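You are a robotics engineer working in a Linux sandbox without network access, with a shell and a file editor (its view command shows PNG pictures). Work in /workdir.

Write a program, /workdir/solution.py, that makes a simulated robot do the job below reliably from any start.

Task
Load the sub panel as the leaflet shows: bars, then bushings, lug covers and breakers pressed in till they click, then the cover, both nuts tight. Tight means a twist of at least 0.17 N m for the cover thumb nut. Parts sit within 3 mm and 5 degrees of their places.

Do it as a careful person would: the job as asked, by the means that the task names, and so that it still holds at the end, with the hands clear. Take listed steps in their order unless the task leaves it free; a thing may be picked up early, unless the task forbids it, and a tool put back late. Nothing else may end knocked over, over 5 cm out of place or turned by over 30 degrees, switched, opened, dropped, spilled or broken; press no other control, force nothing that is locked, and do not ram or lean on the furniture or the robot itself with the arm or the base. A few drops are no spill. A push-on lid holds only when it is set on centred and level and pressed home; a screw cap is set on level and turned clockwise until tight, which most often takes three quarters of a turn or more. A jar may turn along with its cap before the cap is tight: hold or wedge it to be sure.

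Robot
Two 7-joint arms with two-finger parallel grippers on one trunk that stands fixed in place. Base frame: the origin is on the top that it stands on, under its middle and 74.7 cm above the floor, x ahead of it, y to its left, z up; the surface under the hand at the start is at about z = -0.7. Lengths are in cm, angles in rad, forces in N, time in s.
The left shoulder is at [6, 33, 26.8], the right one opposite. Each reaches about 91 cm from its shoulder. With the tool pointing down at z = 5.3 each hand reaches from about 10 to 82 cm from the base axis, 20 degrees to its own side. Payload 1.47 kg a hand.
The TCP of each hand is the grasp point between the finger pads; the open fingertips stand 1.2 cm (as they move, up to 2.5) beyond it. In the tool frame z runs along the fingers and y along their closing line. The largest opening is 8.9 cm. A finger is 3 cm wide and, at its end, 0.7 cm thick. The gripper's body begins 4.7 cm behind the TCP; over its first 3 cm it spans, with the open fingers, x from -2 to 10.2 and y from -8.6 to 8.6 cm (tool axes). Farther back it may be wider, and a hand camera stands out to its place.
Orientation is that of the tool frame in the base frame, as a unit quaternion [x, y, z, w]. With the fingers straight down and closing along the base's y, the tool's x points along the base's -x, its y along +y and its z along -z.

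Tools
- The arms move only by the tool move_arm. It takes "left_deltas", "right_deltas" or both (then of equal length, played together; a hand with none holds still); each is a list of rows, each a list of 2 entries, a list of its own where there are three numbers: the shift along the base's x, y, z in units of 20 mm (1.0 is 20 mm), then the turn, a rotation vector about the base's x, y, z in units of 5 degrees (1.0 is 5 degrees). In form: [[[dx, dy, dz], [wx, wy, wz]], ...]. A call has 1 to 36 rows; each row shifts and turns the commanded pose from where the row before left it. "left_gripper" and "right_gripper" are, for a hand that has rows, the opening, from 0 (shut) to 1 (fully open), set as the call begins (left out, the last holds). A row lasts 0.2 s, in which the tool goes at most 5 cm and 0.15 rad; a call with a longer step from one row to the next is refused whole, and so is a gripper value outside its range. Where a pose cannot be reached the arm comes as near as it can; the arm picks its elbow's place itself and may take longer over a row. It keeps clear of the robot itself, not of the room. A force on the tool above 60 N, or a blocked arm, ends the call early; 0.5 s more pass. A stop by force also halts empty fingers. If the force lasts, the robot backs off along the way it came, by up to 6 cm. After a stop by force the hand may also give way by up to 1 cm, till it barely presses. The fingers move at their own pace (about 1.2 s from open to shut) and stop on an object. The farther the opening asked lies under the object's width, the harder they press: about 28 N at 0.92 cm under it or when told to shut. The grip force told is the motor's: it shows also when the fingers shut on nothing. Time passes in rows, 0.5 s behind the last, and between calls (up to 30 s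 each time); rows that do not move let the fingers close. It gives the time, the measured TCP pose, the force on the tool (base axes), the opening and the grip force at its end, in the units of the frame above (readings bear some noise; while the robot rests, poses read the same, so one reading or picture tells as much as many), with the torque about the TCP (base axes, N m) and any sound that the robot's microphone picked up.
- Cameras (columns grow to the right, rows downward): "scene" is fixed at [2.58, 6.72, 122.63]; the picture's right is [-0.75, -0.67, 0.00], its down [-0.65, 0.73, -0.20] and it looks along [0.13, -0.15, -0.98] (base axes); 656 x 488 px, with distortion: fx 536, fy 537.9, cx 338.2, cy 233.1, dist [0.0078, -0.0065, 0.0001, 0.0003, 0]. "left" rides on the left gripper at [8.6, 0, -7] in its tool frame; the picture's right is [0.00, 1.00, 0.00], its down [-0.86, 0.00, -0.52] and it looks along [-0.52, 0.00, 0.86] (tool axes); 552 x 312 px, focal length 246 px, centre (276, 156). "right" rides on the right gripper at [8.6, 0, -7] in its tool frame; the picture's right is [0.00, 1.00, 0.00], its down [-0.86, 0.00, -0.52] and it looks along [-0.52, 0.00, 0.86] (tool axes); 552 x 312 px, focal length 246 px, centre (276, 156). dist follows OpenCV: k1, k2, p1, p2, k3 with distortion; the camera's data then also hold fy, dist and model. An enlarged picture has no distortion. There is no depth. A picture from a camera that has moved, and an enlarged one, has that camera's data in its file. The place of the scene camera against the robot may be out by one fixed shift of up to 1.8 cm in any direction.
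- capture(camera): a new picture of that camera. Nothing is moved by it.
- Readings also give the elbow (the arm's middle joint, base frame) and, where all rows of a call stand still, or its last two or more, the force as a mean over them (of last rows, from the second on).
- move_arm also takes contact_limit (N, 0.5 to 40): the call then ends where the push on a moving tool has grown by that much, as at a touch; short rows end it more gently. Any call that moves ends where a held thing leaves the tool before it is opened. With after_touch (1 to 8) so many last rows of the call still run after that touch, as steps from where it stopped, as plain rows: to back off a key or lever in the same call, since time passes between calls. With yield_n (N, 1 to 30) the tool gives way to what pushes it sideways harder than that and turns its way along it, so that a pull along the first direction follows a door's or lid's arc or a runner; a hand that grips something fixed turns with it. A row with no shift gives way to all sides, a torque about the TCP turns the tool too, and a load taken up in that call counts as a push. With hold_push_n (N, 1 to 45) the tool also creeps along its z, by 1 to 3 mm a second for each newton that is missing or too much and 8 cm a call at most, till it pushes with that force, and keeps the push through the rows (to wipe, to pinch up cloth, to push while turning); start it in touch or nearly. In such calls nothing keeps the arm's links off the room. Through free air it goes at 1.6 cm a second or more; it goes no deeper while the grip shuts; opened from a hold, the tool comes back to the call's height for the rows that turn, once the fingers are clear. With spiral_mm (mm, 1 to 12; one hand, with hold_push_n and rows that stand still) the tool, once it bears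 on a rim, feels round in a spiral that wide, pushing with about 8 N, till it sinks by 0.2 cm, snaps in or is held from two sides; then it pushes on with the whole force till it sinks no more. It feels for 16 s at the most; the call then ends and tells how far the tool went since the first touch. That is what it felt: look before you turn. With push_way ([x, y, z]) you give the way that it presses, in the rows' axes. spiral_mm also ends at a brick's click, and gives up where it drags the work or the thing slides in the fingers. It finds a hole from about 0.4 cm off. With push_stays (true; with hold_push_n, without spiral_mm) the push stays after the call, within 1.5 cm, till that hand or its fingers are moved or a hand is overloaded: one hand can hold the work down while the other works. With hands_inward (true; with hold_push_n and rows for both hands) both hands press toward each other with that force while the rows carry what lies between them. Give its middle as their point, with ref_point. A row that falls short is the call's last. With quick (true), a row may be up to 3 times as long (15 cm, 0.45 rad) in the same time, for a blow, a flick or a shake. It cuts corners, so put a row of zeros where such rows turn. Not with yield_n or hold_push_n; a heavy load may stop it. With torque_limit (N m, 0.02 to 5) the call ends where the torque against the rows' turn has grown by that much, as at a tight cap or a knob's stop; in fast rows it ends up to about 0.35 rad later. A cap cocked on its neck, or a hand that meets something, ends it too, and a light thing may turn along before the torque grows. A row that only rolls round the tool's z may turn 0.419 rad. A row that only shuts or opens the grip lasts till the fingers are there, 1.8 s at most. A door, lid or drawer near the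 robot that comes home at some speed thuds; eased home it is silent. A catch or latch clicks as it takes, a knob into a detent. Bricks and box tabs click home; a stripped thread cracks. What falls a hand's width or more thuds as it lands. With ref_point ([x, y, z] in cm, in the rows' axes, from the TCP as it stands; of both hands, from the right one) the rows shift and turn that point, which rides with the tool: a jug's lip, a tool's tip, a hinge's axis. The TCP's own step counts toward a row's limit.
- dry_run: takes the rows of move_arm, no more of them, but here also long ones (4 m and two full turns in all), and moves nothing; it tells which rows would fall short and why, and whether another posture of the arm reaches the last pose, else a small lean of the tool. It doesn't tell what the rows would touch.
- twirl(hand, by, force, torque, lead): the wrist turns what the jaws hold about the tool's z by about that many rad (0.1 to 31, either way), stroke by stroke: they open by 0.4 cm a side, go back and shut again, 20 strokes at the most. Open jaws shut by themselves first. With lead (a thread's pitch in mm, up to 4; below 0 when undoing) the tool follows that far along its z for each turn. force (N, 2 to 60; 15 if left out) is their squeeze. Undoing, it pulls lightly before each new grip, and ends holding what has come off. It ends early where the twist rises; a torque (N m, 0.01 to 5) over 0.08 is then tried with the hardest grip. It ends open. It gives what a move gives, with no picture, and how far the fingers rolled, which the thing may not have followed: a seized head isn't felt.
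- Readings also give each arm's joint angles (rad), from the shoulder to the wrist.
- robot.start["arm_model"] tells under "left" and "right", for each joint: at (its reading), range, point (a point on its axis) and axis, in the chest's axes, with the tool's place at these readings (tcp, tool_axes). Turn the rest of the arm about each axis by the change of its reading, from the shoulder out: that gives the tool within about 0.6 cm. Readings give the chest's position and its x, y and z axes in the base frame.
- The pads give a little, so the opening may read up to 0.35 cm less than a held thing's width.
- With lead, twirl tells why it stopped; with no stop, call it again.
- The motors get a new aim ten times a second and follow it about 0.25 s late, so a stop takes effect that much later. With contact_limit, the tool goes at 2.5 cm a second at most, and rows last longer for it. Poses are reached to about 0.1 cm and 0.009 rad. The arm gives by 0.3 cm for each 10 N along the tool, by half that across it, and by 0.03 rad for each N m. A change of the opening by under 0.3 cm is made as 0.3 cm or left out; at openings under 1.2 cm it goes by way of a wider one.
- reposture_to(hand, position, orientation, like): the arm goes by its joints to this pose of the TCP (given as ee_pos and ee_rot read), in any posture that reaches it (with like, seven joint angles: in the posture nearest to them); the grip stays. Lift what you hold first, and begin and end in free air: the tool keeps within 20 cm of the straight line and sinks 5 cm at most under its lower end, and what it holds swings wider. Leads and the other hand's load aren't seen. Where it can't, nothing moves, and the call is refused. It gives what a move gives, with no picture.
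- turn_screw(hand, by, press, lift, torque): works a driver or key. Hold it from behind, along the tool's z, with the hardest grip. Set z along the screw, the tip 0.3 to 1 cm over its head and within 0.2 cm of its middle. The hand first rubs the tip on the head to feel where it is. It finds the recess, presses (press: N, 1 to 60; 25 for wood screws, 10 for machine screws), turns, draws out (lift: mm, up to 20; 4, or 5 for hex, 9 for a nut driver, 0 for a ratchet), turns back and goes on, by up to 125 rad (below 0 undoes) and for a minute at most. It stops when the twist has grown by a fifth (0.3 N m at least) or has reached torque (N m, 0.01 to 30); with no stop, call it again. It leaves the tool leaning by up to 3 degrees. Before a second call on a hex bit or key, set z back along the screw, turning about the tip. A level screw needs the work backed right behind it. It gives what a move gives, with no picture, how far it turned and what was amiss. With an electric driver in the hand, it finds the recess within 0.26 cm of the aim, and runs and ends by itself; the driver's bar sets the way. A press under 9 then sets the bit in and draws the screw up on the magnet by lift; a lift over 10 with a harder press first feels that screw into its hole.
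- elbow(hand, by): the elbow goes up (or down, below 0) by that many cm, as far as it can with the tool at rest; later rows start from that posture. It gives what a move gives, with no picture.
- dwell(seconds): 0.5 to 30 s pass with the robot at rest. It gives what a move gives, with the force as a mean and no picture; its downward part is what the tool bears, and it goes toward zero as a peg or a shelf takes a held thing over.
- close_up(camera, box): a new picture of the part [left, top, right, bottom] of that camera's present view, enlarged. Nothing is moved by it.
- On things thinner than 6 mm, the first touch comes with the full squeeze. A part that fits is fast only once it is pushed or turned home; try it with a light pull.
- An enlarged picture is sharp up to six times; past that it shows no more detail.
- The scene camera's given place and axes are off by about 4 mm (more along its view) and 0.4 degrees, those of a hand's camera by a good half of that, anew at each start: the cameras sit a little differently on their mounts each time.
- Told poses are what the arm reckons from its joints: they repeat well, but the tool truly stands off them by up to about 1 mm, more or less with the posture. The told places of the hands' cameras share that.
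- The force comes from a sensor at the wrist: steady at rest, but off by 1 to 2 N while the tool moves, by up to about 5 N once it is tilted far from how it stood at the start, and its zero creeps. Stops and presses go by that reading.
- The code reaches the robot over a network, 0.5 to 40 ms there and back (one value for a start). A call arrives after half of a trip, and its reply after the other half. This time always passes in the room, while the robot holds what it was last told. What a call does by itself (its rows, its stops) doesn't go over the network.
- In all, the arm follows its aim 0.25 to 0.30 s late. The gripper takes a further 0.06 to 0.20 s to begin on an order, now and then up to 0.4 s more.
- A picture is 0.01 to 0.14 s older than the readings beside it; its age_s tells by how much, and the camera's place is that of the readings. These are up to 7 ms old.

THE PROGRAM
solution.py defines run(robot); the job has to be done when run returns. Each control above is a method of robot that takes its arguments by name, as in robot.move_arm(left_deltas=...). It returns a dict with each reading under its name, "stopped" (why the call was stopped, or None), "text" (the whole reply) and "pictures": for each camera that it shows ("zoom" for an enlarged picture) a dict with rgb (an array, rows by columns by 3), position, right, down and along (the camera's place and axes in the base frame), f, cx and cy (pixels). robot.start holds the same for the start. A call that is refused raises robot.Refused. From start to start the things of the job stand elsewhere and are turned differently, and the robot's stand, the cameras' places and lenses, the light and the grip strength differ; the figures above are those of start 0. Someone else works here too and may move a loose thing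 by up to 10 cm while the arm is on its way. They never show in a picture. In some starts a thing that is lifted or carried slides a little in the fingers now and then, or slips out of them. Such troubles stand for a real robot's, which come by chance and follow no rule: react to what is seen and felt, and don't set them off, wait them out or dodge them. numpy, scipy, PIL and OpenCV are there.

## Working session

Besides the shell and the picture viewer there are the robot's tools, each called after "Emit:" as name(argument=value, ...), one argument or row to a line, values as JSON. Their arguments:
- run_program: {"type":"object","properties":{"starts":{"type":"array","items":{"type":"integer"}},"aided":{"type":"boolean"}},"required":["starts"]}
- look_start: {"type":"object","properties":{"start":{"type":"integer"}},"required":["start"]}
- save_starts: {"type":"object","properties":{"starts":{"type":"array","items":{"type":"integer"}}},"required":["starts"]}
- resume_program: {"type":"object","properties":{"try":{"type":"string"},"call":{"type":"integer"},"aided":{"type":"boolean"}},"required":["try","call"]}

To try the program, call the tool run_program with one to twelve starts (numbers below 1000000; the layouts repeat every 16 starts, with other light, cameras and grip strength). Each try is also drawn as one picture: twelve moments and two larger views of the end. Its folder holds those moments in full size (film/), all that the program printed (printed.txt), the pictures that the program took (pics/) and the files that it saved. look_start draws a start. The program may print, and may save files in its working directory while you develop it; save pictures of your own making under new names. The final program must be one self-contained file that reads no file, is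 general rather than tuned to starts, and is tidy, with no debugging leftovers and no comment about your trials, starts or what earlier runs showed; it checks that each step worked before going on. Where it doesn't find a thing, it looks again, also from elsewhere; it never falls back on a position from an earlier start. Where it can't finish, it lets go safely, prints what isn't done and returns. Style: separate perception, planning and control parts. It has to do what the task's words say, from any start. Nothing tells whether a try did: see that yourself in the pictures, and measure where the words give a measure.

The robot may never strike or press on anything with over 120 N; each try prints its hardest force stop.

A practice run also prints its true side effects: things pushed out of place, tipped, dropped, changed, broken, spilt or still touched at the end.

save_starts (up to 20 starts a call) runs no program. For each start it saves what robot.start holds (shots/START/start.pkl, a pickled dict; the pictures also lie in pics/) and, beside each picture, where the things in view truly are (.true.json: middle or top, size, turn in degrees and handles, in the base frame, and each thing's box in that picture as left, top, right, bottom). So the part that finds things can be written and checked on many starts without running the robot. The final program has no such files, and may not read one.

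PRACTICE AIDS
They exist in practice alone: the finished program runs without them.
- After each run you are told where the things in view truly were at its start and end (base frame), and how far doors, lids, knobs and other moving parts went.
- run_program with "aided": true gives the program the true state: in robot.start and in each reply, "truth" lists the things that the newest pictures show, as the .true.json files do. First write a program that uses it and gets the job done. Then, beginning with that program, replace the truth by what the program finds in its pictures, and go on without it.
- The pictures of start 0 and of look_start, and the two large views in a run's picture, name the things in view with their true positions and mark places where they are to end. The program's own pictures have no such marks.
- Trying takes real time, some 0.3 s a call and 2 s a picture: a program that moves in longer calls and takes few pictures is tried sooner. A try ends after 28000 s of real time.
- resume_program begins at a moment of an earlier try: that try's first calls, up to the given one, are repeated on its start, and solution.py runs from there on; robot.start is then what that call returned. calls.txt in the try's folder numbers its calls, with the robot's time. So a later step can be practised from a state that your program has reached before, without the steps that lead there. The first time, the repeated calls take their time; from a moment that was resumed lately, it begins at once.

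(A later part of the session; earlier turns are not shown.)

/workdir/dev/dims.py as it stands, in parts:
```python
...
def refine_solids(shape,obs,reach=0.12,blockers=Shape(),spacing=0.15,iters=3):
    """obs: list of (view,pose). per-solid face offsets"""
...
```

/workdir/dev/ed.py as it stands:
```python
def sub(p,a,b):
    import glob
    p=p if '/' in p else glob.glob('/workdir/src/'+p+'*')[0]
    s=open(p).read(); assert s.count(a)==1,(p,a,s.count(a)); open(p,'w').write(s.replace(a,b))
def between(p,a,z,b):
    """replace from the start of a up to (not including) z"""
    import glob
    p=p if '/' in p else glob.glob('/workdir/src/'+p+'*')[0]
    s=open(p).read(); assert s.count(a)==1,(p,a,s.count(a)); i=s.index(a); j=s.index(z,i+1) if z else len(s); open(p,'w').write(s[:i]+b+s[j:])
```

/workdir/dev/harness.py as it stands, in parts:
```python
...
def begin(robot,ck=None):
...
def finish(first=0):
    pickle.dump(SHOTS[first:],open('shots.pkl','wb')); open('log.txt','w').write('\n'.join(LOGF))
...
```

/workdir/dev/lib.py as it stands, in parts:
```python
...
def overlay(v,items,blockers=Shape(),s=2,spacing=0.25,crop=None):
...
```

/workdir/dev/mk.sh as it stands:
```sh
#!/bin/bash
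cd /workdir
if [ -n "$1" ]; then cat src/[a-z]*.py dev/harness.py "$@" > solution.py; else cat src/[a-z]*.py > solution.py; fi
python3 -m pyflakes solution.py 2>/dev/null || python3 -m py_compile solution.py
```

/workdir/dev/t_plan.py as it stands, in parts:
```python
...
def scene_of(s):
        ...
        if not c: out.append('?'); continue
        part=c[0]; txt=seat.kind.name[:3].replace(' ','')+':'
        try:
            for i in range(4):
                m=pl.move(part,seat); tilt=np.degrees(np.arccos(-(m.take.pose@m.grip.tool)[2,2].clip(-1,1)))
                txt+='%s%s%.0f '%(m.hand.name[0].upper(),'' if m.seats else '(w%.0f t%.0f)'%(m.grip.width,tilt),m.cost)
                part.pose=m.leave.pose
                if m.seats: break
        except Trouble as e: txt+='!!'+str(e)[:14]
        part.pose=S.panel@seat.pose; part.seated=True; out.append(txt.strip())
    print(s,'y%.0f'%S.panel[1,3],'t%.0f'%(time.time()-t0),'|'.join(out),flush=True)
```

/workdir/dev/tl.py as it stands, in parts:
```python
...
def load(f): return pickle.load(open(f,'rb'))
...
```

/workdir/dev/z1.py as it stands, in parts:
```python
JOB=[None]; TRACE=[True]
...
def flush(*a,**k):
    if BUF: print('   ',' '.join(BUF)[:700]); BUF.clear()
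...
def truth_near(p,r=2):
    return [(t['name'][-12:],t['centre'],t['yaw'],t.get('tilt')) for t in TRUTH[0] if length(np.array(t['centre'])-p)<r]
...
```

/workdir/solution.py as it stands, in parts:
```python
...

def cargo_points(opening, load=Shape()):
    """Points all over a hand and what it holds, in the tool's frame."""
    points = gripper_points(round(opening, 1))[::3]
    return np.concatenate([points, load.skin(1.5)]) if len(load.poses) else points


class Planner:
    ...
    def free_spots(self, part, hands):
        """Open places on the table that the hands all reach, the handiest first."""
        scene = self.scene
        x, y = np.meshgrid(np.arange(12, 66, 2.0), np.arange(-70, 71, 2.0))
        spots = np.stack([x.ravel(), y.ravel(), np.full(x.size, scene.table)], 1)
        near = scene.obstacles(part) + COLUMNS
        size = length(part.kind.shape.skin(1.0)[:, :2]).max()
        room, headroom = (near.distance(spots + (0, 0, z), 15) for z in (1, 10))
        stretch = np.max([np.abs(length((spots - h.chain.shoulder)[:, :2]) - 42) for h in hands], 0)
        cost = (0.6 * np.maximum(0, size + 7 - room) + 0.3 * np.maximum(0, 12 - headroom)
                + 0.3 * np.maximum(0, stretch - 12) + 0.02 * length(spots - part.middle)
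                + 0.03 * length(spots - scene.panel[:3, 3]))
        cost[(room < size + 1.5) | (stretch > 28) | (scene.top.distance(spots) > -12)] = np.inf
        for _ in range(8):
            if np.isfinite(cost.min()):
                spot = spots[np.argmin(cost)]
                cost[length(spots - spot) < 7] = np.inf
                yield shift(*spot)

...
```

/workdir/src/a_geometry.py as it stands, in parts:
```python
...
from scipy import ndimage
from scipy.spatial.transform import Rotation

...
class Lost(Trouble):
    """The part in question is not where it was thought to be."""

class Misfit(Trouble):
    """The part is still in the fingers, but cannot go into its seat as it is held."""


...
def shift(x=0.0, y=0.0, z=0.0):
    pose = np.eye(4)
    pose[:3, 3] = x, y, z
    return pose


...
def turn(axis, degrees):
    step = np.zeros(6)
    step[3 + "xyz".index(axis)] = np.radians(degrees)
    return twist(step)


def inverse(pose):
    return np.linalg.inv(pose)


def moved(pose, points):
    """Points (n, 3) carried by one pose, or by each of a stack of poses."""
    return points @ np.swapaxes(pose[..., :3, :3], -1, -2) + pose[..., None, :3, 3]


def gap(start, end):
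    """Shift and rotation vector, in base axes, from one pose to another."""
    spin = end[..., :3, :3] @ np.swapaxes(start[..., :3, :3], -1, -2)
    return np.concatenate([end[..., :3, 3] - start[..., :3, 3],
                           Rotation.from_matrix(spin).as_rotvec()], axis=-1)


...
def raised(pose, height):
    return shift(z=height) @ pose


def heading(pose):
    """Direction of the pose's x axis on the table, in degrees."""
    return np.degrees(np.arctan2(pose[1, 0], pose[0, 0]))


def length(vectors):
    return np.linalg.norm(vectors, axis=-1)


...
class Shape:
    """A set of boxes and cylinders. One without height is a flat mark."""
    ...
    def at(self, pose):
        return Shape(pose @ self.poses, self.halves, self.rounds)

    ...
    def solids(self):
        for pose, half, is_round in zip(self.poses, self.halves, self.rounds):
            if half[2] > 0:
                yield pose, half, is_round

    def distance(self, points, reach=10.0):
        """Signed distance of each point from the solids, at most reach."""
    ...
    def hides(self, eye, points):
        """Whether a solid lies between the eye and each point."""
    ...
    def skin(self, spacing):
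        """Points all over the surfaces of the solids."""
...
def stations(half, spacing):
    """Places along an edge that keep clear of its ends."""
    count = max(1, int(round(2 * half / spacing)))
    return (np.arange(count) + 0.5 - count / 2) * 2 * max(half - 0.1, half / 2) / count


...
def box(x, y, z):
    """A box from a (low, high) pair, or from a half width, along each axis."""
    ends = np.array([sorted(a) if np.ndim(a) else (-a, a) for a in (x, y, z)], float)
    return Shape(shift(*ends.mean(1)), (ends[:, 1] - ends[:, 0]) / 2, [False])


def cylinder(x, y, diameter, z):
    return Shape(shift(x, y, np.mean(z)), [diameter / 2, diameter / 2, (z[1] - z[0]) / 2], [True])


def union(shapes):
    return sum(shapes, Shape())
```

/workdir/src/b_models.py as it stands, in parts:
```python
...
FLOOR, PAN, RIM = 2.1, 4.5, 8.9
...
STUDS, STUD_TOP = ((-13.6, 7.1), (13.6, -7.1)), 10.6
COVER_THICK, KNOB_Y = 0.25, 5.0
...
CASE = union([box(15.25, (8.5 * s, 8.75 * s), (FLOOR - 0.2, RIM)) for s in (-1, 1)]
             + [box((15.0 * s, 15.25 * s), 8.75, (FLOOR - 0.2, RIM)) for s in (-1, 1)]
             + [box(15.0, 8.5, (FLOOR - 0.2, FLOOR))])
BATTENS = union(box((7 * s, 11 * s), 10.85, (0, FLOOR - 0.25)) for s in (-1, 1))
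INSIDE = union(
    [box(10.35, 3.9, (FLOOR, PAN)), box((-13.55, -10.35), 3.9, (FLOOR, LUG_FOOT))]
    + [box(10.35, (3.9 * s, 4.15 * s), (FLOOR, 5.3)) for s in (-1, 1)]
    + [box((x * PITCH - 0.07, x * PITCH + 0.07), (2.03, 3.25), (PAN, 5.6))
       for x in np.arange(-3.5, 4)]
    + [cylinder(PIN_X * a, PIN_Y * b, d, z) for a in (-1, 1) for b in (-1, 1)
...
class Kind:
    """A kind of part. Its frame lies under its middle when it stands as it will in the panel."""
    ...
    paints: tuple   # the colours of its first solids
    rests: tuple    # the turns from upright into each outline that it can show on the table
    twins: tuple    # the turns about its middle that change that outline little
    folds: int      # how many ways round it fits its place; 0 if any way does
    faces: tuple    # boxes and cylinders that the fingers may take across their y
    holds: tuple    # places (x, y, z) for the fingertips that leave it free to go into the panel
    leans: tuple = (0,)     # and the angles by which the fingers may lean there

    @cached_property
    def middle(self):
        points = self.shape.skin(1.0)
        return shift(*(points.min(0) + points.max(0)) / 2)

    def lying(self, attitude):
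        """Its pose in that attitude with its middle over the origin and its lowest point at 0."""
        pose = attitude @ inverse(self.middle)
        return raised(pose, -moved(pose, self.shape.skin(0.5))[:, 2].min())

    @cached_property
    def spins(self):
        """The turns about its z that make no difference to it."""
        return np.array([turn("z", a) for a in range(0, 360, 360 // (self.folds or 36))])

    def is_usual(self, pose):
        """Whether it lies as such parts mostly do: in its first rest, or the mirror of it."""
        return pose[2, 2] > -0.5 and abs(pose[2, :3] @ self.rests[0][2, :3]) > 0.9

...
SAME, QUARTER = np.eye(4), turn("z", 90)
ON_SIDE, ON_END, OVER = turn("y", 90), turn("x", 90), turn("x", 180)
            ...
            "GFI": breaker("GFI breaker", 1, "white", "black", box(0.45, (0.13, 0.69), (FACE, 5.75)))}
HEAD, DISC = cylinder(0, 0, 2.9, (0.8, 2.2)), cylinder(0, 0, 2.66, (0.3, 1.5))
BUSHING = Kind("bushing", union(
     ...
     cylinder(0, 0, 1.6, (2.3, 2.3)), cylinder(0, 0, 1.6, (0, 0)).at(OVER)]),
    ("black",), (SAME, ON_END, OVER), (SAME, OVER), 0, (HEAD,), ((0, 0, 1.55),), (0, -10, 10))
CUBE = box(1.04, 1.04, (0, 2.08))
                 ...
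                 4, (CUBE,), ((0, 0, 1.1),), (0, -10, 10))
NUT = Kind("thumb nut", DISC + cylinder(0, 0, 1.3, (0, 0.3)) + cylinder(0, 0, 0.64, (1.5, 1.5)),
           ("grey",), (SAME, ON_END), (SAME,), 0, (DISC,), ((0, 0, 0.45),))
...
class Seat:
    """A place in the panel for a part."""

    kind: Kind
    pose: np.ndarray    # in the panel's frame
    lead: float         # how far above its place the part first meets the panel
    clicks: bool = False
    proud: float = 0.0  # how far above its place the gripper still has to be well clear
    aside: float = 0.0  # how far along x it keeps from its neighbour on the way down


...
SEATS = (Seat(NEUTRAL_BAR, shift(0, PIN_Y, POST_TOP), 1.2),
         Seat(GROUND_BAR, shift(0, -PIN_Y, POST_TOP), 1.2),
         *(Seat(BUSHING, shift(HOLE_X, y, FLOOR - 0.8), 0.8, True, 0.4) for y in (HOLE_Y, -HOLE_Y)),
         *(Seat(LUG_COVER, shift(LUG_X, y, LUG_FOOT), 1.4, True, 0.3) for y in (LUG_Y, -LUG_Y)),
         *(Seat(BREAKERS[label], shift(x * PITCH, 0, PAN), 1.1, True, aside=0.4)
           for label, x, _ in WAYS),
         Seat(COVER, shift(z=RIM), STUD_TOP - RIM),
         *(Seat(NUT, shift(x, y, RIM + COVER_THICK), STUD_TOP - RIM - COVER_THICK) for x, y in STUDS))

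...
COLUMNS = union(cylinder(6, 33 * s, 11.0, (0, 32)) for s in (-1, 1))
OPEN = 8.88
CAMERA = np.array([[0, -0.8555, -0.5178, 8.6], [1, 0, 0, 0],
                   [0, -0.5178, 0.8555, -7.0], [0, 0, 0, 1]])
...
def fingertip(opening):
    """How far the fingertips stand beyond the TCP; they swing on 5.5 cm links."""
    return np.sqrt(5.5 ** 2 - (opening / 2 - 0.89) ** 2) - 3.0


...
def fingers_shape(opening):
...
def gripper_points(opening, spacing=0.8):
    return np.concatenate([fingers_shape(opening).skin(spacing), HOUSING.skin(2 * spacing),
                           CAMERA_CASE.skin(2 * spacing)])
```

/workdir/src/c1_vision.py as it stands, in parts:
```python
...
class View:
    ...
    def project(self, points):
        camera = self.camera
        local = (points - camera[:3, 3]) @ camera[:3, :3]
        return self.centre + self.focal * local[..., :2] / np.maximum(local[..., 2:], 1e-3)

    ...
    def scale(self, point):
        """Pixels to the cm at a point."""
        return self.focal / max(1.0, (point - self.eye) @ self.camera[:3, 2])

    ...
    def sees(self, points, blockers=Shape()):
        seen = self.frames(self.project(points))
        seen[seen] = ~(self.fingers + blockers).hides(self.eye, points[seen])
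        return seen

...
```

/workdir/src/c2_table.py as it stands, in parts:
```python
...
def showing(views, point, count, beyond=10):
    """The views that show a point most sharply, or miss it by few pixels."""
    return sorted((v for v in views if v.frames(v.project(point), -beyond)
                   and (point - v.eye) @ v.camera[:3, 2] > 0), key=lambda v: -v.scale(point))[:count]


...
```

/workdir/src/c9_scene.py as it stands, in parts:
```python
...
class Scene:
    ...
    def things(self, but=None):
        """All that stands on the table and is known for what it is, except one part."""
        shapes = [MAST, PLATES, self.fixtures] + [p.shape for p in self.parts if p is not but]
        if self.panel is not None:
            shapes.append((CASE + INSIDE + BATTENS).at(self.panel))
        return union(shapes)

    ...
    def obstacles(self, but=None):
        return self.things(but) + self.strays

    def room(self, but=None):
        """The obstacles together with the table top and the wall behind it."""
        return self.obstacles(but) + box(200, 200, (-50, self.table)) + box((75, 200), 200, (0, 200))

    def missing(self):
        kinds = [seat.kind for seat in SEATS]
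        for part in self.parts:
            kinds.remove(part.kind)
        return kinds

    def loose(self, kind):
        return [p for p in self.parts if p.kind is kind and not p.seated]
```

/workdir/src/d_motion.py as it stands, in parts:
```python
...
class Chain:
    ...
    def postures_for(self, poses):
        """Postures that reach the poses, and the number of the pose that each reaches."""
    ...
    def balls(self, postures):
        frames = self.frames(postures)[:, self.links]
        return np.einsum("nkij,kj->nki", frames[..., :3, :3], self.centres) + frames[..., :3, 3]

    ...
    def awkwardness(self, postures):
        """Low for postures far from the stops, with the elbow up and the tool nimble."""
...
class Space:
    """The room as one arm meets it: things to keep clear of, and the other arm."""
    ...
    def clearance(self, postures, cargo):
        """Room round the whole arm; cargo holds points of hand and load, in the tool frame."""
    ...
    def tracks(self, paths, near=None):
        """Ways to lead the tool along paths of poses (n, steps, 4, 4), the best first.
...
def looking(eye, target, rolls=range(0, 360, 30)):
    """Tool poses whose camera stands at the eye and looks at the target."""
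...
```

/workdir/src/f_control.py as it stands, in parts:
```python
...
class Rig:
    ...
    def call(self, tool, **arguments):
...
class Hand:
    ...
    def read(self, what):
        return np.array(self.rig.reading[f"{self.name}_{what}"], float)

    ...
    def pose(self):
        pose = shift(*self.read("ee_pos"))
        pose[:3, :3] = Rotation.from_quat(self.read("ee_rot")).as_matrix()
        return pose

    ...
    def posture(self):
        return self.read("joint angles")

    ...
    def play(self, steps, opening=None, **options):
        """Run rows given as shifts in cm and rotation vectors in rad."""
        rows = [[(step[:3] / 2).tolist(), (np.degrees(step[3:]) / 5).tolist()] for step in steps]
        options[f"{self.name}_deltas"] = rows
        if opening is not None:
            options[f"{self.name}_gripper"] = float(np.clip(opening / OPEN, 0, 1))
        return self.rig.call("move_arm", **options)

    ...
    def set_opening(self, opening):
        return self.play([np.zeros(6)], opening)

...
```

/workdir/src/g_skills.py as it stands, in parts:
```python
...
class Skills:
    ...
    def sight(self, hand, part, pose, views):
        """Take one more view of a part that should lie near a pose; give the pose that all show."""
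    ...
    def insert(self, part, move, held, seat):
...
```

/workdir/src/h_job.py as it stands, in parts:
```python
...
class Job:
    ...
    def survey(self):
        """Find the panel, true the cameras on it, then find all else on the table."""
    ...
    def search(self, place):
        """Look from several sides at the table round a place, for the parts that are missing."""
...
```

View /workdir/pics/a.png

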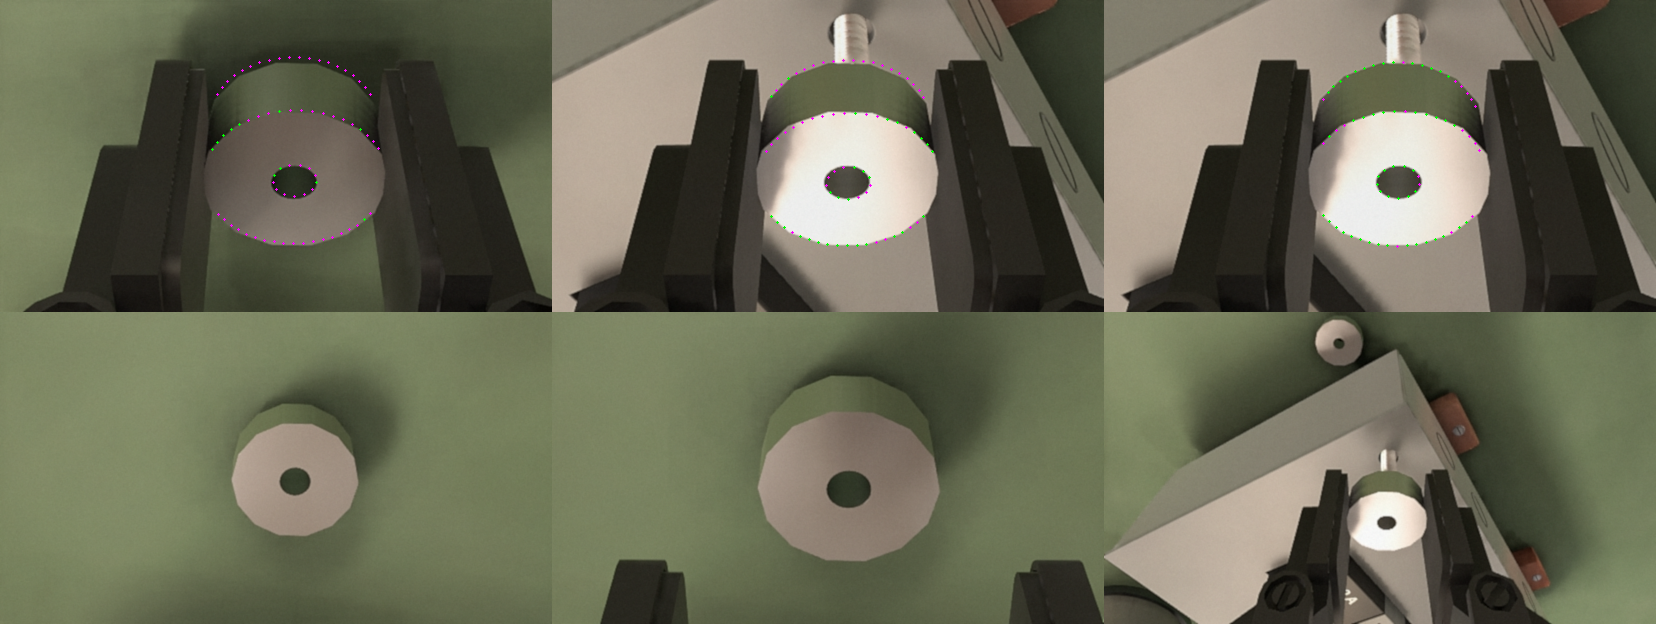

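```bash
cd /workdir && cat > dev/r.py <<'E'
def run(robot):
    job=JOB[0]=begin(robot,'/workdir/data/ck16_nut.pkl'); S=job.scene; sk=job.skills; G,h=pickle.load(open('/workdir/data/G.pkl','rb')); hand=job.rig.hands[h]; goal=S.panel@SEATS[13].pose
    try:
        print(hand.posture); idle=hand.force-(0,0,3); hand.set_opening(3.6); z=hand.height-G[2,3]
        for k in range(30):
            A=raised(G,z)@turn('z',-90)
            st=gap(hand.pose,A); n=int(length(st[3:])/0.14)+1; hand.play([st/n]*n); hand.set_opening(1.5); o=hand.opening
            r=hand.play([np.array([0,0,-0.025/6,0,0,-np.pi/12])]*6,torque_limit=0.12); z-=0.025
            print(k,o,hand.force-idle,hand.read('wrist_torque')[2],[(t[1][2],t[2]) for t in truth_near(goal[:3,3],3.2)],(r['stopped'] or '')[:60],end='\n' if k%2 else ' | ')
            if r['stopped']:
                for i in range(2):
                    q=hand.posture[6]; r=job.rig.call('twirl',hand=hand.name,by=0.6,lead=1.0,torque=0.25); print(q,hand.posture[6],r['stopped'],r['fingers rolled'],r['strokes'])
                if r['stopped']: break
            hand.set_opening(3.6)
    except Trouble as e: print('FAILED',e)
    finally: flush(); finish()
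E
dev/mk.sh dev/z1.py dev/r.py; python3 - <<'E'
import re
t=open('/workdir/runs/036_start16/log.txt').read()
for b in re.split(r'\n(?=\d+ [a-z_]+ \{)',t):
    if int(b.split()[0])>=1061 and 'close' not in b[:20]: print(b.split('\n')[0][:40],re.search('right_joint angles: (.*)',b)[1])
E
```

```text
1061 move_arm {} [0.951, 0.316, 0.024, 1.96, -0.012, 0.866, -0.058]
1062 twirl {'hand': 'right', 'by': 3, 'l [0.988, 0.318, -0.016, 1.96, 0.009, 0.864, 0.831]
1064 twirl {'hand': 'right', 'by': 6, 'l [1.114, 0.325, -0.15, 1.958, 0.066, 0.867, 0.52]
1066 twirl {'hand': 'right', 'by': 12, ' [1.379, 0.358, -0.443, 1.951, 0.209, 0.878, 2.991]
1068 twirl {'hand': 'right', 'by': 31, ' [1.63, 0.431, -0.726, 1.946, 0.374, 0.906, 3.061]
```

Emit:
resume_program(
  try="036_start16",
  call=1061,
  aided=true,
)

```text
start 16: the program ran to its end; ended at 1603 s after 98 calls; force stops 0; side effects: none; picture: runs/038_start16/film.png
truly, at the start (base frame, cm): silver neutral bar middle [40.3, -51.8, 0.1], turned -90.0 degrees; copper ground bar middle [44.2, -18.8, 0.1], turned -120.0 degrees; gray panel cover middle [46.5, 40.3, 2.0], turned 97.0 degrees; black double breaker middle [17.4, -26.0, 1.8], turned -105.0 degrees; black single breaker middle [34.5, -36.9, 0.6], turned 126.0 degrees; gray double breaker middle [43.7, 1.6, 1.8], turned -25.0 degrees; white single breaker middle [32.6, -49.4, 0.6], turned 158.0 degrees; black single breaker middle [56.9, -32.6, 0.6], turned -87.0 degrees; black cable bushing middle [15.5, 16.5, 0.5], turned -164.0 degrees; yellow lug cover middle [26.6, 14.6, 0.4], turned -109.0 degrees; cover thumb nut middle [34.6, 14.2, 0.1], turned -70.0 degrees; black cable bushing middle [15.1, -5.7, 0.5], turned -180.0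 degrees; yellow lug cover middle [39.8, 16.9, 0.4], turned 157.0 degrees; cover thumb nut middle [25.5, 20.1, 0.1], turned -80.0 degrees; leaflet middle [63.5, -1.4, 12.6], turned -90.0 degrees
truly, at the end (base frame, cm): gray panel cover middle [28.5, -3.0, 9.5], turned 90.0 degrees; black double breaker middle [28.6, 4.8, 7.3], turned -90.0 degrees; gray single breaker middle [28.5, 0.9, 7.3], turned -90.0 degrees; black single breaker middle [28.5, -11.8, 7.2], turned -90.0 degrees; gray double breaker middle [28.5, -5.4, 7.3], turned -90.0 degrees; white single breaker middle [28.5, -9.2, 7.3], turned -90.0 degrees; black single breaker middle [57.2, -31.7, 0.6], turned -84.0 degrees; cover thumb nut middle [34.6, 14.2, 0.1], turned -70.0 degrees; cover thumb nut middle [35.7, 10.7, 9.3], turned -130.0 degrees; panel cover rest middle [40.5, 35.5, 0.0], turned -78.0 degrees; leaflet middle [63.5, -1.4, 12.6], turned -90.0 degrees
[ 0.95  0.32  0.02  1.96 -0.01  0.87 -0.06]
0 2.67 [0.9 0.5 0.2] 0.02 [(9.9, 148.0)]  | 1 2.67 [-2.8 -2.8  2. ] 0.05 [(9.8, 58.0)] 
2 2.67 [-2.6 -3.9  2.6] 0.05 [(9.8, -32.0)]  | 3 2.67 [-1.8 -2.3  0.4] 0.02 [(9.8, -122.0)] 
4 2.67 [ 0.4 -0.1  0.4] 0.02 [(9.8, 148.0)]  | 5 2.67 [0.8 0.7 0.4] 0.0 [(9.7, 57.0)] 
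6 2.67 [1.9 0.  0.3] 0.04 [(9.7, -32.0)]  | 7 2.67 [0.4 0.  0.3] 0.02 [(9.7, -123.0)] 
8 2.67 [ 0.7 -0.1  0.3] 0.05 [(9.7, 147.0)]  | 9 2.67 [0.3 0.1 0.4] 0.02 [(9.6, 57.0)] 
10 2.67 [ 1.9 -2.5  0.4] 0.04 [(9.6, -33.0)]  | 11 2.67 [0.5 0.4 0.3] 0.05 [(9.6, -123.0)] 
12 2.67 [0.1 0.1 0.2] 0.03 [(9.6, 146.0)]  | 13 2.67 [0.6 0.4 0.5] 0.01 [(9.5, 56.0)] 
14 2.67 [-2.1 -2.6  1.4] 0.05 [(9.5, -33.0)]  | 15 2.67 [ 1.1 -0.1  0.2] 0.01 [(9.5, -123.0)] 
16 2.67 [0.4 0.2 0.3] 0.04 [(9.5, 147.0)]  | 17 2.67 [0.7 0.3 0.4] 0.01 [(9.4, 56.0)] 
18 2.67 [0.8 0.  0.3] 0.01 [(9.4, -34.0)]  | 19 2.67 [0.7 0.  0.4] 0.05 [(9.4, -124.0)] 
20 2.67 [ 0.7 -0.1  0.2] 0.0 [(9.4, 146.0)]  | 21 2.67 [ 1.5  1.2 -1.9] 0.0 [(9.3, 56.0)] 
22 2.67 [0.6 0.  0.4] 0.02 [(9.3, -34.0)]  | 23 2.67 [0.4 0.1 0.4] -0.11 [(9.3, -123.0)] stopped in row 6 (right hand): the torque grew by the amount
-0.094 0.457 the twist at the wrist rose to the torque asked for 0.367 2
0.457 0.483 the twist at the wrist rose to the torque asked for 0.0 2
```

```bash
cd /workdir && cat > src/e_grasp.py <<'E'
# =============================================================================
# Planning: grips, and moves of parts
# =============================================================================

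RISE = 9.0      # a hand comes straight down on a part, and lifts it, by this much
STROKE = 90     # degrees by which a nut is turned with each new grip
UP = np.array([0.0, 0.0, 1.0])
STEEPEST = np.cos(np.radians(61))


@dataclass(frozen=True)
class Berth:
    """How much wider than a part the fingers open, and how far they keep from all else."""

    play: float
    margin: float


WIDE, USUAL, SNUG = Berth(1.0, 0.8), Berth(1.0, 0.3), Berth(0.4, 0.1)


@dataclass(frozen=True, eq=False)
class Grip:
    tool: np.ndarray    # in the part's frame
    width: float
    cost: float

    def opening(self, berth):
        return round(min(OPEN, self.width + berth.play), 1)

    def lowest(self, poses):
        """The height of the gripper's lowest point, with the part at each of the poses."""
        return moved(poses @ self.tool, gripper_corners(self.width))[..., 2].min(-1)


@dataclass
class Reach:
    """A way for a hand to come down on a part that is, or is to be, at a pose."""

    cost: float
    pose: np.ndarray
    posture: np.ndarray     # with the tool raised
    opening: float


@dataclass
class Move:
    """One hand takes a part and brings it to its seat, or to a better place on the table."""

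    part: Part
    hand: object
    grip: Grip
    take: Reach
    leave: Reach
    seats: bool

    @property
    def cost(self):
        return self.grip.cost + self.take.cost + self.leave.cost


def by_cost(options):
    return sorted(options, key=lambda option: option.cost)


@lru_cache(maxsize=None)
def gripper_corners(width):
    points = np.concatenate([gripper_points(width, 3.0), gripper_points(min(OPEN, width + 1), 3.0)])
    return points[ConvexHull(points).vertices]


@lru_cache(maxsize=None)
def seating_grips(kind):
    width = 2 * kind.faces[0].halves[0, 1]
    return [Grip(shift(x, y, z) @ turn("y", 180 + lean) @ turn("z", roll) @ shift(z=-fingertip(width)),
                 width, abs(x) + abs(lean) / 10)
            for x, y, z in kind.holds for lean in kind.leans
            for roll in ((0, 180) if kind.folds in (1, 2) else (0,))]


def pressing_grips(kind):
    """Ways to set the shut fingertips on the middle of a part's top."""
    top = kind.middle @ kind.middle @ turn("y", 180)
    return [Grip(top @ turn("x", lean) @ shift(0, -0.6 * np.sign(lean), -fingertip(0)), 0, abs(lean) / 8)
            for lean in (0, -8, 8, -15, 15)]


def face_grips(kind, face, facing):
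    """Grips on a face from one direction that give the pads enough to hold."""
    frame, half, is_round = next(face.solids())
    width, spans = 2 * half[1], (0.4 if is_round else half[0], half[2])
    x, z = (a.ravel() for a in np.meshgrid(*[stations(h + 0.1, 0.15) for h in spans]))
    patch = moved(inverse(facing), np.stack([x, 0 * x, z], 1))
    for aside in np.arange(-9, 10) * 0.7:
        under = patch[np.abs(patch[:, 0] - aside) < 1.5]
        for depth in (0.7, 0.85, 1.0, 1.2, 1.45, 1.8, 2.3, 3.0) if len(under) else ():
            tip = under[:, 2].min() + depth
            held = under[under[:, 2] < tip]
            area = 4 * np.prod(spans) * len(held) / len(patch)
            lever = length((moved(frame @ facing, held).mean(0) - kind.middle[:3, 3]) @ frame[:3, [0, 2]])
            if area > 0.35 + 0.15 * lever and depth < np.ptp(under[:, 2]) + 0.8:
                cost = (3 + 0.8 * lever) / min(area, 5) + 0.1 * abs(aside - held[:, 0].mean())
                yield Grip(frame @ facing @ shift(aside, 0, tip - fingertip(width)), width, cost)


@lru_cache(maxsize=None)
def carrying_grips(kind):
    """For each way of turning the tool against the part, its grips, the firmest first."""
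    ways = [by_cost(face_grips(kind, face, turn("y", pitch)))
            for face in kind.faces for pitch in range(0, 360, 15)]
    return [[Grip(grip.tool @ turn("z", roll), grip.width, grip.cost) for grip in grips]
            for grips in ways if grips for roll in ((0, 180) if kind.folds in (1, 2) else (0,))]


def points_down(tools, slant=0.6):
    """Whether each tool points down enough, with its closing line level enough."""
    return (tools[..., 2, 2] < -STEEPEST) & (np.abs(tools[..., 2, 1]) < slant)


def spares_part(kind, grip, pose):
    """Whether the fingers come down clear of the part, and shut on nothing but the face to hold."""
    tool, shape = pose @ grip.tool, kind.shape.at(pose)
    descent = np.array([shift(*way_up(tool) * height) @ tool for height in np.arange(0, 6, 0.5)])
    return (shape.distance(moved(tool, fingers_shape(grip.width + 0.4).skin(0.4)), 1).min() > 0.15
            and shape.distance(moved(descent, fingers_shape(grip.width + 1.0).skin(0.6)), 1).min() > 0.3)


def way_up(tools):
    """The way from a grip that gains 1 in height and keeps the part between the pads."""
    ways = UP - tools[..., :3, 1] * tools[..., 2:3, 1]
    return ways / ways[..., 2:]


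def backed_off(tools, height):
    tools = tools.copy()
    tools[..., :3, 3] += height * way_up(tools)
    return tools


def cargo_points(opening, load=Shape()):
    """Points all over a hand and what it holds, in the tool's frame."""
    points = gripper_points(round(opening, 1))[::3]
    return np.concatenate([points, load.skin(1.5)]) if len(load.poses) else points


class Planner:
    """Chooses hands, grips and postures; the idle arm is taken to be parked."""

    def __init__(self, hands, scene):
        self.hands, self.scene, self.parked = hands, scene, {}
        self.spurned = []   # poses of the tool at which something went wrong
        for hand in hands:
            poses = np.array([shift(22, 62 * hand.chain.side, 36) @ turn("z", roll) @ turn("y", 180)
                              for roll in range(0, 360, 45)])
            postures, _ = hand.chain.postures_for(poses)
            self.parked[hand] = postures[np.argmin(hand.chain.awkwardness(postures))]

    def space(self, hand, but=None, in_transit=False):
        """In transit the other arm is where it is, and the table may bear things not yet seen."""
        other = next(h for h in self.hands if h is not hand)
        posture = other.posture if in_transit else self.parked[other]
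        return Space(hand.chain, self.scene.room(but, 4.5 * in_transit),
                     other.chain.balls(posture[None])[0], other.chain.radii)

    def viewpoint(self, hand, eye, target):
        """A posture from which the hand's camera looks at the target, or None."""
        space = self.space(hand)
        for _, _, track in space.tracks(looking(eye, target)[:, None], hand.posture):
            if space.clearance(track, cargo_points(hand.opening))[0] > 2.5:
                return track[0]
        return None

    def elbow_room(self, part, tools, opening, margin):
        """How far the gripper stays from all but the part, at each of the tool poses."""
        near = (self.scene.obstacles(part) + COLUMNS).near(tools[:, :3, 3].mean(0), 22)
        room = near.distance(moved(tools, cargo_points(opening)), 1.5).min(1)
        for height, spacing in ((0, 0.35 if margin < 0.3 else 0.7), (2.5, 0.8), (5, 0.8)):
            clear = room > margin
            if clear.any():
                points = moved(backed_off(tools[clear], height), gripper_points(opening, spacing))
                room[clear] = np.minimum(room[clear], near.distance(points, 1.5).min(1))
        return room

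    def reaches(self, hand, part, grip, poses, berth):
        """The hand's best way to each of the part's poses that it can reach with the grip."""
        tools, opening = poses @ grip.tool, grip.opening(berth)
        usable = np.flatnonzero(points_down(tools) & (length(tools[:, :3, 3] - hand.chain.shoulder) < 88))
        if len(usable):
            usable = usable[grip.lowest(poses[usable]) > self.scene.ground(part.kind, poses[0]) + 0.25]
        if len(usable):
            room = self.elbow_room(part, tools[usable], opening, berth.margin)
            usable, room = usable[room > berth.margin], room[room > berth.margin]
        if not len(usable):
            return []
        paths = np.stack([backed_off(tools[usable], h) for h in (RISE, RISE / 2, 0)], 1)
        best = {}
        for cost, k, track in self.space(hand, part).tracks(paths):
            if k not in best:
                cost += 2 / (room[k] + 0.15) + 5 * abs(paths[k, -1, 2, 1])
                cost += 5 * sum(length(gap(tool, paths[k, -1]) * (1, 1, 1, 4, 4, 4)) < 1.5
                                for tool in self.spurned)
                best[k] = Reach(cost, poses[usable[k]], track[0], opening)
        return by_cost(best.values())

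    def placings(self, part, seat):
        """For each hand and grip, the best way into the seat that leaves it in the camera's sight."""
        goals = self.scene.panel @ raised(seat.pose, seat.proud) @ part.kind.spins
        case, found = CASE.at(self.scene.panel), []
        for hand, grip in itertools.product(self.hands, seating_grips(part.kind)):
            in_sight = [not case.hides((goal @ grip.tool @ CAMERA)[:3, 3], goal[None, :3, 3] + 0.5 * UP)[0]
                        for goal in goals]
            leaves = self.reaches(hand, part, grip, goals[in_sight], USUAL if seat.thread else SNUG)
            if seat.thread:
                sweep = STROKE / 2 + 10
                leaves = [a for a in leaves if abs(a.posture[6]) < 1.9 and sweep // 5 <= sum(
                    abs(heading(inverse(a.pose) @ b.pose)) < sweep for b in leaves)]
            found += [(hand, grip, leave) for leave in leaves[:1]]
        return found

    def free_spots(self, part, hands):
        """Open places on the table that the hands all reach, the handiest first."""
        scene = self.scene
        x, y = np.meshgrid(np.arange(12, 66, 2.0), np.arange(-70, 71, 2.0))
        spots = np.stack([x.ravel(), y.ravel(), np.full(x.size, scene.table)], 1)
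        near = scene.obstacles(part) + COLUMNS + box(15.25, 8.75, (0, RIM)).at(scene.panel)
        size = length(part.kind.shape.skin(1.0)[:, :2]).max()
        room, headroom = (near.distance(spots + (0, 0, z), 25) for z in (1, 10))
        stretch = np.max([np.abs(length((spots - h.chain.shoulder)[:, :2]) - 42) for h in hands], 0)
        cost = (0.6 * np.maximum(0, size + 7 - room) + 0.3 * np.maximum(0, 12 - headroom)
                + 0.3 * np.maximum(0, stretch - 12) + 0.02 * length(spots - part.middle)
                + 0.03 * length(spots - scene.panel[:3, 3]))
        cost[(room < size + 1.5) | (stretch > 28) | (scene.top.distance(spots) > -12)] = np.inf
        for _ in range(8):
            if np.isfinite(cost.min()):
                spot = spots[np.argmin(cost)]
                cost[length(spots - spot) < 7] = np.inf
                yield shift(*spot)

    def takings(self, hand, part, pose, lying, berth):
        """Grips with which the hand can lift the part from a pose, and put it down as it is to lie."""
        poses, ground, found = pose @ part.kind.spins, self.scene.ground(part.kind, pose), []
        for grips in carrying_grips(part.kind):
            usable = poses[points_down(poses @ grips[0].tool) & points_down(lying @ grips[0].tool, 0.1)]
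            if len(usable) and self.space(hand, part).tracks((usable @ grips[0].tool)[:, None]):
                grips = [g for g in grips if g.lowest(lying) > 0.3 and g.lowest(usable).max() > ground + 0.25]
                options = ((grip, take) for grip in grips[:3] + grips[3::len(grips) // 7 + 1]
                           for take in self.reaches(hand, part, grip, usable, berth)[:1]
                           if spares_part(part.kind, grip, take.pose))
                found += itertools.islice(options, 1)
        return sorted(found, key=lambda f: f[0].cost + f[1].cost)[:4]

    def stagings(self, hand, part, pose, lying, partners, berth):
        """Moves of the part from a pose to open places that the partners reach too, best first."""
        takings = self.takings(hand, part, pose, lying, berth)
        for spot in self.free_spots(part, {hand, *partners}) if takings else ():
            goals = np.array([spot @ turn("z", a) @ lying for a in range(0, 360, 30)])
            yield from by_cost(Move(part, hand, grip, take, leave, False) for grip, take in takings
                               for leave in self.reaches(hand, part, grip, goals, WIDE)[:4:3])[:3]

    def first_moves(self, part, pose, placings, stops, berth=USUAL):
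        """The first moves on ways from a pose to the seat, with so many stops on the table."""
        kind, seaters = part.kind, {hand for hand, _, _ in placings}
        if not stops:
            return [Move(part, hand, grip, take, leave, True) for hand, grip, leave in placings
                    if pose[2, 2] > 0.8
                    for take in self.reaches(hand, part, grip, pose @ kind.spins, berth)[:1]]
        for attitude in sorted(kind.attitudes, key=lambda a: (-round(a[2, 2]), -a[2, :3] @ pose[2, :3])):
            if attitude[2, 2] < max(pose[2, 2], 2 - stops) - 0.6:
                break
            moves = []
            for hand in self.hands:
                options = self.stagings(hand, part, pose, kind.lying(attitude),
                                        () if hand in seaters or stops > 1 else seaters, berth)
                useful = (move for move in itertools.islice(options, 24 if stops == 1 else 4)
                          if stops > 2 or self.first_moves(part, move.leave.pose, placings, stops - 1))
                moves += itertools.islice(useful, 1)
            if moves:
                return moves
        return []

    def move(self, parts, seat):
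        """The next move toward the seat, for whichever of the parts gets there most easily."""
        placings = self.placings(parts[0], seat)
        if not placings:
            raise Stuck(f"no hand reaches the seat of the {seat.kind.name}")
        for berth, stops in itertools.product((USUAL, SNUG), range(4)):
            moves = [m for part in parts for m in self.first_moves(part, part.pose, placings, stops, berth)]
            if moves:
                return by_cost(moves)[0]
        raise Stuck(f"no hand can get hold of the {seat.kind.name}")

    def pressing(self, part):
        """A move that sets a hand's shut fingertips on the part."""
        poses = np.array([part.pose @ turn("z", a) for a in range(0, 360, 10)])
        options = [Move(part, hand, grip, reach, reach, True) for hand in self.hands
                   for grip in pressing_grips(part.kind)
                   for reach in self.reaches(hand, part, grip, poses, Berth(0.4, 0.25))]
        if not options:
            raise Lost(f"no hand can press on the {part.kind.name}")
        return min(options, key=lambda m: m.cost + length(m.take.posture - m.hand.posture))


E
python3 - <<'E'
import sys; sys.path.insert(0,'dev')
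from ed import *
sub('e_','shift(*way_up(tool) * height) @ tool','backed_off(tool, height)')
between('e_','def way_up','def cargo_points','''def backed_off(tools, height):
    """The tool poses raised by a height, in such a way that a part stays between the pads."""
    tools, ways = tools.copy(), UP - tools[..., :3, 1] * tools[..., 2:3, 1]
    tools[..., :3, 3] += height * ways / ways[..., 2:]
    return tools


''')
sub('a_','from scipy.spatial.transform','from scipy.spatial import ConvexHull\nfrom scipy.spatial.transform')
between('a_','class Misfit','# ====','''class Stuck(Trouble):
    """No way to go on was found."""


''')
sub('b_','''    def is_usual(''','''    @cached_property
    def attitudes(self):
        """One turn from upright for each face that it can lie on."""
        turns = [rest @ twin for rest in self.rests for twin in self.twins]
        return list({tuple(np.round(t[2, :3]).astype(int)): t for t in turns[::-1]}.values())

    def is_usual(''')
sub('b_','(SAME, ON_END, OVER), (SAME, OVER), 0','(SAME, ON_SIDE, OVER), (SAME, OVER), 0')
sub('b_','cylinder(0, 0, 2.66, (0.3, 1.5))','cylinder(0, 0, 2.64, (0.35, 1.5))')
between('b_','NUT = Kind','KNOBS =','''NUT = Kind("thumb nut", union(
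    [DISC, cylinder(0, 0, 1.3, (0, 0.35)), cylinder(0, 0, 0.64, (1.5, 1.5)),
     cylinder(0, 0, 0.64, (0, 0)).at(OVER)]),
    ("grey",), (SAME, ON_SIDE), (SAME, OVER), 0, (DISC,), ((0, 0, 0.5),))
''')
sub('b_','''    aside: float = 0.0 ''','''    thread: float = 0.0  # how far it is screwed down
    aside: float = 0.0 ''')
sub('b_','STUD_TOP - RIM - COVER_THICK) for x, y in STUDS))','STUD_TOP - RIM - COVER_THICK, thread=0.6)\n           for x, y in STUDS))')
between('c9','    def room(','    def missing','''    def room(self, but=None, headroom=0.0):
        """The obstacles together with the table top and the wall behind it."""
        return (self.obstacles(but) + box(200, 200, (-50, self.table + headroom))
                + box((75, 200), 200, (0, 200)))

    def ground(self, kind, pose):
        """The table's height by a part; one that lies on it shows that best."""
        lowest = moved(pose, kind.corners)[:, 2].min()
        return lowest if lowest < self.table + 0.3 else self.table

''')
sub('b_','''    @cached_property
    def middle(self):
        points = self.shape.skin(1.0)
        return shift(*(points.min(0) + points.max(0)) / 2)
''','''    @cached_property
    def corners(self):
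        points = self.shape.skin(0.5)
        return points[ConvexHull(points).vertices]

    @cached_property
    def middle(self):
        return shift(*(self.corners.min(0) + self.corners.max(0)) / 2)
''')
sub('b_','moved(pose, self.shape.skin(0.5))[:, 2]','moved(pose, self.corners)[:, 2]')
sub('e_','length(part.kind.shape.skin(1.0)[:, :2])','length(part.kind.corners[:, :2])')
between('dev/t_plan.py',"        part=c[0]","        part.pose=S.panel",'''        part=c[0]; txt=seat.kind.name[:3].replace(' ','')+':'
        try:
            for i in range(4):
                m=pl.move(c,seat); part=m.part; tilt=np.degrees(np.arccos(-(m.take.pose@m.grip.tool)[2,2].clip(-1,1)))
                txt+='%s%s%.0f '%(m.hand.name[0].upper(),'' if m.seats else '(w%.0ft%.0f)'%(m.grip.width,tilt),m.cost)
                part.pose=m.leave.pose
                if m.seats: break
        except Trouble as e: txt+='!!'+str(e)[:14]
''')
E
(OMP_NUM_THREADS=1 python3 dev/t_plan.py 16 17 18 19 20 21 22 23 > /tmp/a.txt 2>&1 &) ; OMP_NUM_THREADS=1 timeout 550 python3 dev/t_plan.py 24 25 26 27 28 29 30 31; cat /tmp/a.txt
```

```text
24 y-24 t12 neu:R11|gro:R12|bus:R13|bus:R21|lug:L7|lug:R(w2t60)12 L5|60:R(w8t30)5 R6|20:R(w8t45)6 R10|15:R11|30:R(w8t45)4 R10|GFI:R(w8t45)5 R12|15:R(w8t45)5 R11|cov:L11|thu:R4|thu:R12
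25 y13 t39 neu:L(w1t15)9 L10|gro:R10|bus:R10|bus:L15|lug:R10|lug:L9|60:R(w8t30)5 R5|20:R(w8t30)8 L(w8t60)7 R7|15:R(w8t60)6 R6|30:R(w8t45)7 R3|GFI:R(w8t60)11 L6|15:R(w8t15)14 R(w8t45)5 L6|cov:L9|thu:R7|thu:L4
26 y2 t30 neu:R8|gro:R18|bus:L6|bus:R9|lug:L8|lug:L(w2t30)9 L6|60:L(w6t0)5 L(w8t45)5 L3|20:L(w8t0)10 L(w8t30)12 L8|15:R11|30:R(w8t45)5 R5|GFI:R(w8t45)5 R6|15:R(w8t45)7 R8|cov:L8|thu:L5|thu:R(w3t0)8 R7
27 y-17 t19 neu:R9|gro:R24|bus:L9|bus:R14|lug:L7|lug:R5|60:R(w8t30)13 R4|20:R(w8t30)5 R8|15:R(w8t45)5 R8|30:R(w8t0)4 R(w8t45)4 R6|GFI:R(w8t30)5 R11|15:R(w8t45)5 R12|cov:R9|thu:L5|thu:R(w3t15)12 R10
28 y-7 t35 neu:R8|gro:R9|bus:L7|bus:L12|lug:L7|lug:R9|60:R(w8t30)8 R(w8t45)5 R4|20:L(w8t45)15 L6|15:R(w8t30)6 R8|30:L(w6t30)5 L(w8t30)6 L3|GFI:R(w4t60)8 R7|15:R(w8t45)8 R10|cov:L8|thu:L5|thu:R(w3t15)15 R10
29 y-24 t14 neu:R9|gro:R15|bus:R13|bus:R(w3t45)13 R14|lug:L8|lug:R9|60:R(w8t45)5 R5|20:R(w8t30)9 R9|15:R(w8t45)5 R9|30:R(w8t30)12 R7|GFI:R(w8t45)9 R10|15:R(w8t60)11 R12|cov:L9|thu:R4|thu:R8
30 y13 t15 neu:L8|gro:R9|bus:L8|bus:L18|lug:R9|lug:L(w2t30)6 L10|60:R(w8t45)4 R4|20:R(w8t30)5 R8|15:R(w8t30)5 R6|30:R(w8t30)7 R4|GFI:L(w8t45)7 L6|15:R(w8t30)8 R6|cov:L8|thu:L5|thu:L9
31 y19 t32 neu:R9|gro:L15|bus:L7|bus:L(w3t15)11 R9|lug:L12|lug:L9|60:R(w8t0)5 R(w8t30)8 L7|20:R(w8t45)13 L11|15:L(w8t45)8 L12|30:R(w8t30)7 R4|GFI:L(w8t60)6 R6|15:L(w8t0)4 R(w8t45)6 R6|cov:L10|thu:L17|thu:L(w3t15)8 L8
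16 y-3 t28 neu:R8|gro:R8|bus:L6|bus:R12|lug:L6|lug:L(w2t30)10 L6|60:R(w6t30)10 R(w8t30)5 R3|20:R(w8t45)6 R(w8t45)6 R8|15:R(w8t45)5 R6|30:R(w8t45)5 R3|GFI:R(w8t30)12 R8|15:R(w8t45)7 R9|cov:L8|thu:R6|thu:R(w3t15)12 R9
17 y-8 t28 neu:R8|gro:R13|bus:L7|bus:L11|lug:L(w2t30)7 L6|lug:R(w2t15)13 R9|60:R(w8t45)8 R3|20:L(w8t60)9 L6|15:R(w8t45)5 R8|30:R(w8t15)5 R(w8t30)14 R5|GFI:R(w8t30)6 R9|15:R(w8t45)5 R(w8t30)11 R11|cov:L9|thu:L4|thu:R8
18 y15 t37 neu:R8|gro:R9|bus:L(w3t45)8 L8|bus:L(w3t0)9 R9|lug:L10|lug:L(w2t30)12 L11|60:R(w8t45)5 R7|20:R(w8t45)6 R7|15:R(w8t45)6 R6|30:L(w8t30)6 R3|GFI:R(w8t30)15 L6|15:R(w8t45)5 R(w8t30)8 L6|cov:L8|thu:L(w3t30)10 L9|thu:!!no hand can ge
19 y25 t40 neu:L10|gro:L14|bus:L7|bus:L17|lug:L10|lug:L18|60:L(w8t45)5 L8|20:R(w8t30)14 L11|15:L(w8t30)6 L10|30:L(w6t0)6 L(w8t45)5 R6|GFI:R(w8t0)5 L(w8t30)6 R6|15:L(w8t0)5 R(w8t30)8 R7|cov:L10|thu:L6|thu:L8
20 y0 t29 neu:R10|gro:R8|bus:R7|bus:L9|lug:L7|lug:R6|60:R(w8t30)5 R(w8t45)5 R4|20:R(w8t30)8 R(w8t45)5 R7|15:R(w8t45)10 R6|30:R(w8t45)5 R3|GFI:R(w8t45)5 R8|15:R(w8t30)13 R6|cov:L9|thu:L4|?
```

```bash
cd /workdir && sleep 45; tail -3 /tmp/a.txt; python3 - <<'E'
import sys; sys.path.insert(0,'dev')
from ed import *
sub('e_','for grips in ways if grips for roll in ((0, 180) if kind.folds in (1, 2) else (0,))]','for grips in ways if grips for roll in (0, 180)]')
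from t_plan import *
for s in (18,21):
    S=scene_of(s)
    for p in S.loose(NUT): print(s,p.middle,moved(inverse(S.panel),p.middle[None]),S.things(p).distance(p.middle[None]))
E
```

```text
20 y0 t29 neu:R10|gro:R8|bus:R7|bus:L9|lug:L7|lug:R6|60:R(w8t30)5 R(w8t45)5 R4|20:R(w8t30)8 R(w8t45)5 R7|15:R(w8t45)10 R6|30:R(w8t45)5 R3|GFI:R(w8t45)5 R8|15:R(w8t30)13 R6|cov:L9|thu:L4|?
21 y14 t66 neu:L8|gro:R8|bus:L8|bus:L11|lug:L9|lug:R10|60:R(w8t45)4 R3|20:L(w8t45)7 L(w8t45)9 R6|15:R(w8t45)5 R(w8t45)5 R6|30:R(w8t30)4 L(w8t45)6 L4|GFI:R(w8t45)5 R6|15:L(w6t0)6 R(w8t30)10 L6|cov:L8|thu:L(w3t0)15 L5|thu:L(w3t15)21 L4
22 y-15 t24 neu:R8|gro:R11|bus:R9|bus:R14|lug:L7|lug:L5|60:R(w8t60)6 R3|20:L(w8t15)7 R(w8t60)13 R8|15:R(w4t60)8 R7|30:R(w8t45)6 R7|GFI:R(w8t30)5 R11|15:R(w8t45)6 R(w8t30)5 R12|cov:L8|thu:R5|thu:R9
18 [18.3   26.7    0.164] [[-12.331 -10.059   0.75 ]] [1.331]
18 [24.9   33.1    0.164] [[-18.289  -3.057   0.75 ]] [3.249]
21 [15.5   29.2   -0.111] [[-14.507 -16.056   0.75 ]] [1.9]
21 [42.5   25.    -0.111] [[-11.619  11.116   0.75 ]] [0.674]
```

```bash
cd /workdir && cat > dev/q.py <<'E'
from dims import *
cal=load('data/cal.pkl'); ims=[]
for s,pt in ((18,(-12.3,-10,1)),(21,(-11.6,11.1,1))):
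    V,fx,tr=survey(s); P,f=cal[s]
    for h in fx: fx[h].fix=f[h]
    p=moved(P,np.array([pt]))[0]; C=(CASE+INSIDE).at(P)
    refine_solids(BATTENS,[(v,P) for v in V if v.scale(P[:3,3])>10],0.5,C)
    for v in [v for v in showing(V,p,30,-20) if v.sees(p[None],C)[0]][:4]:
        im=overlay(v,[(BATTENS,P)],C,s=3); c=(v.project(p)*3).astype(int); r=int(v.scale(p)*3*6)
        im=cv2.copyMakeBorder(im,r+50,r+50,r+50,r+50,0)[c[1]+50:c[1]+2*r+50,c[0]+50:c[0]+2*r+50]; ims.append(cv2.resize(im,(330,330)))
    while len(ims)%4: ims.append(ims[0]*0)
cv2.imwrite('pics/a.png',np.vstack([np.hstack(ims[:4]),np.hstack(ims[4:])])[...,::-1])
E
python3 dev/q.py
```

```text
0 box x -10.88 -6.71 y -10.47 10.82 z -0.05 1.90 [ 61 137 218  98  11  37]
1 box x 6.70 11.04 y -10.49 10.51 z 0.14 1.90 [132  81 221 130   0  10]
0 box x -10.88 -6.95 y -10.49 10.81 z 0.04 1.92 [ 32  88 180 112   0  10]
1 box x 6.97 10.90 y -10.48 10.53 z 0.06 2.01 [ 78  31 174  72   0   0]
```

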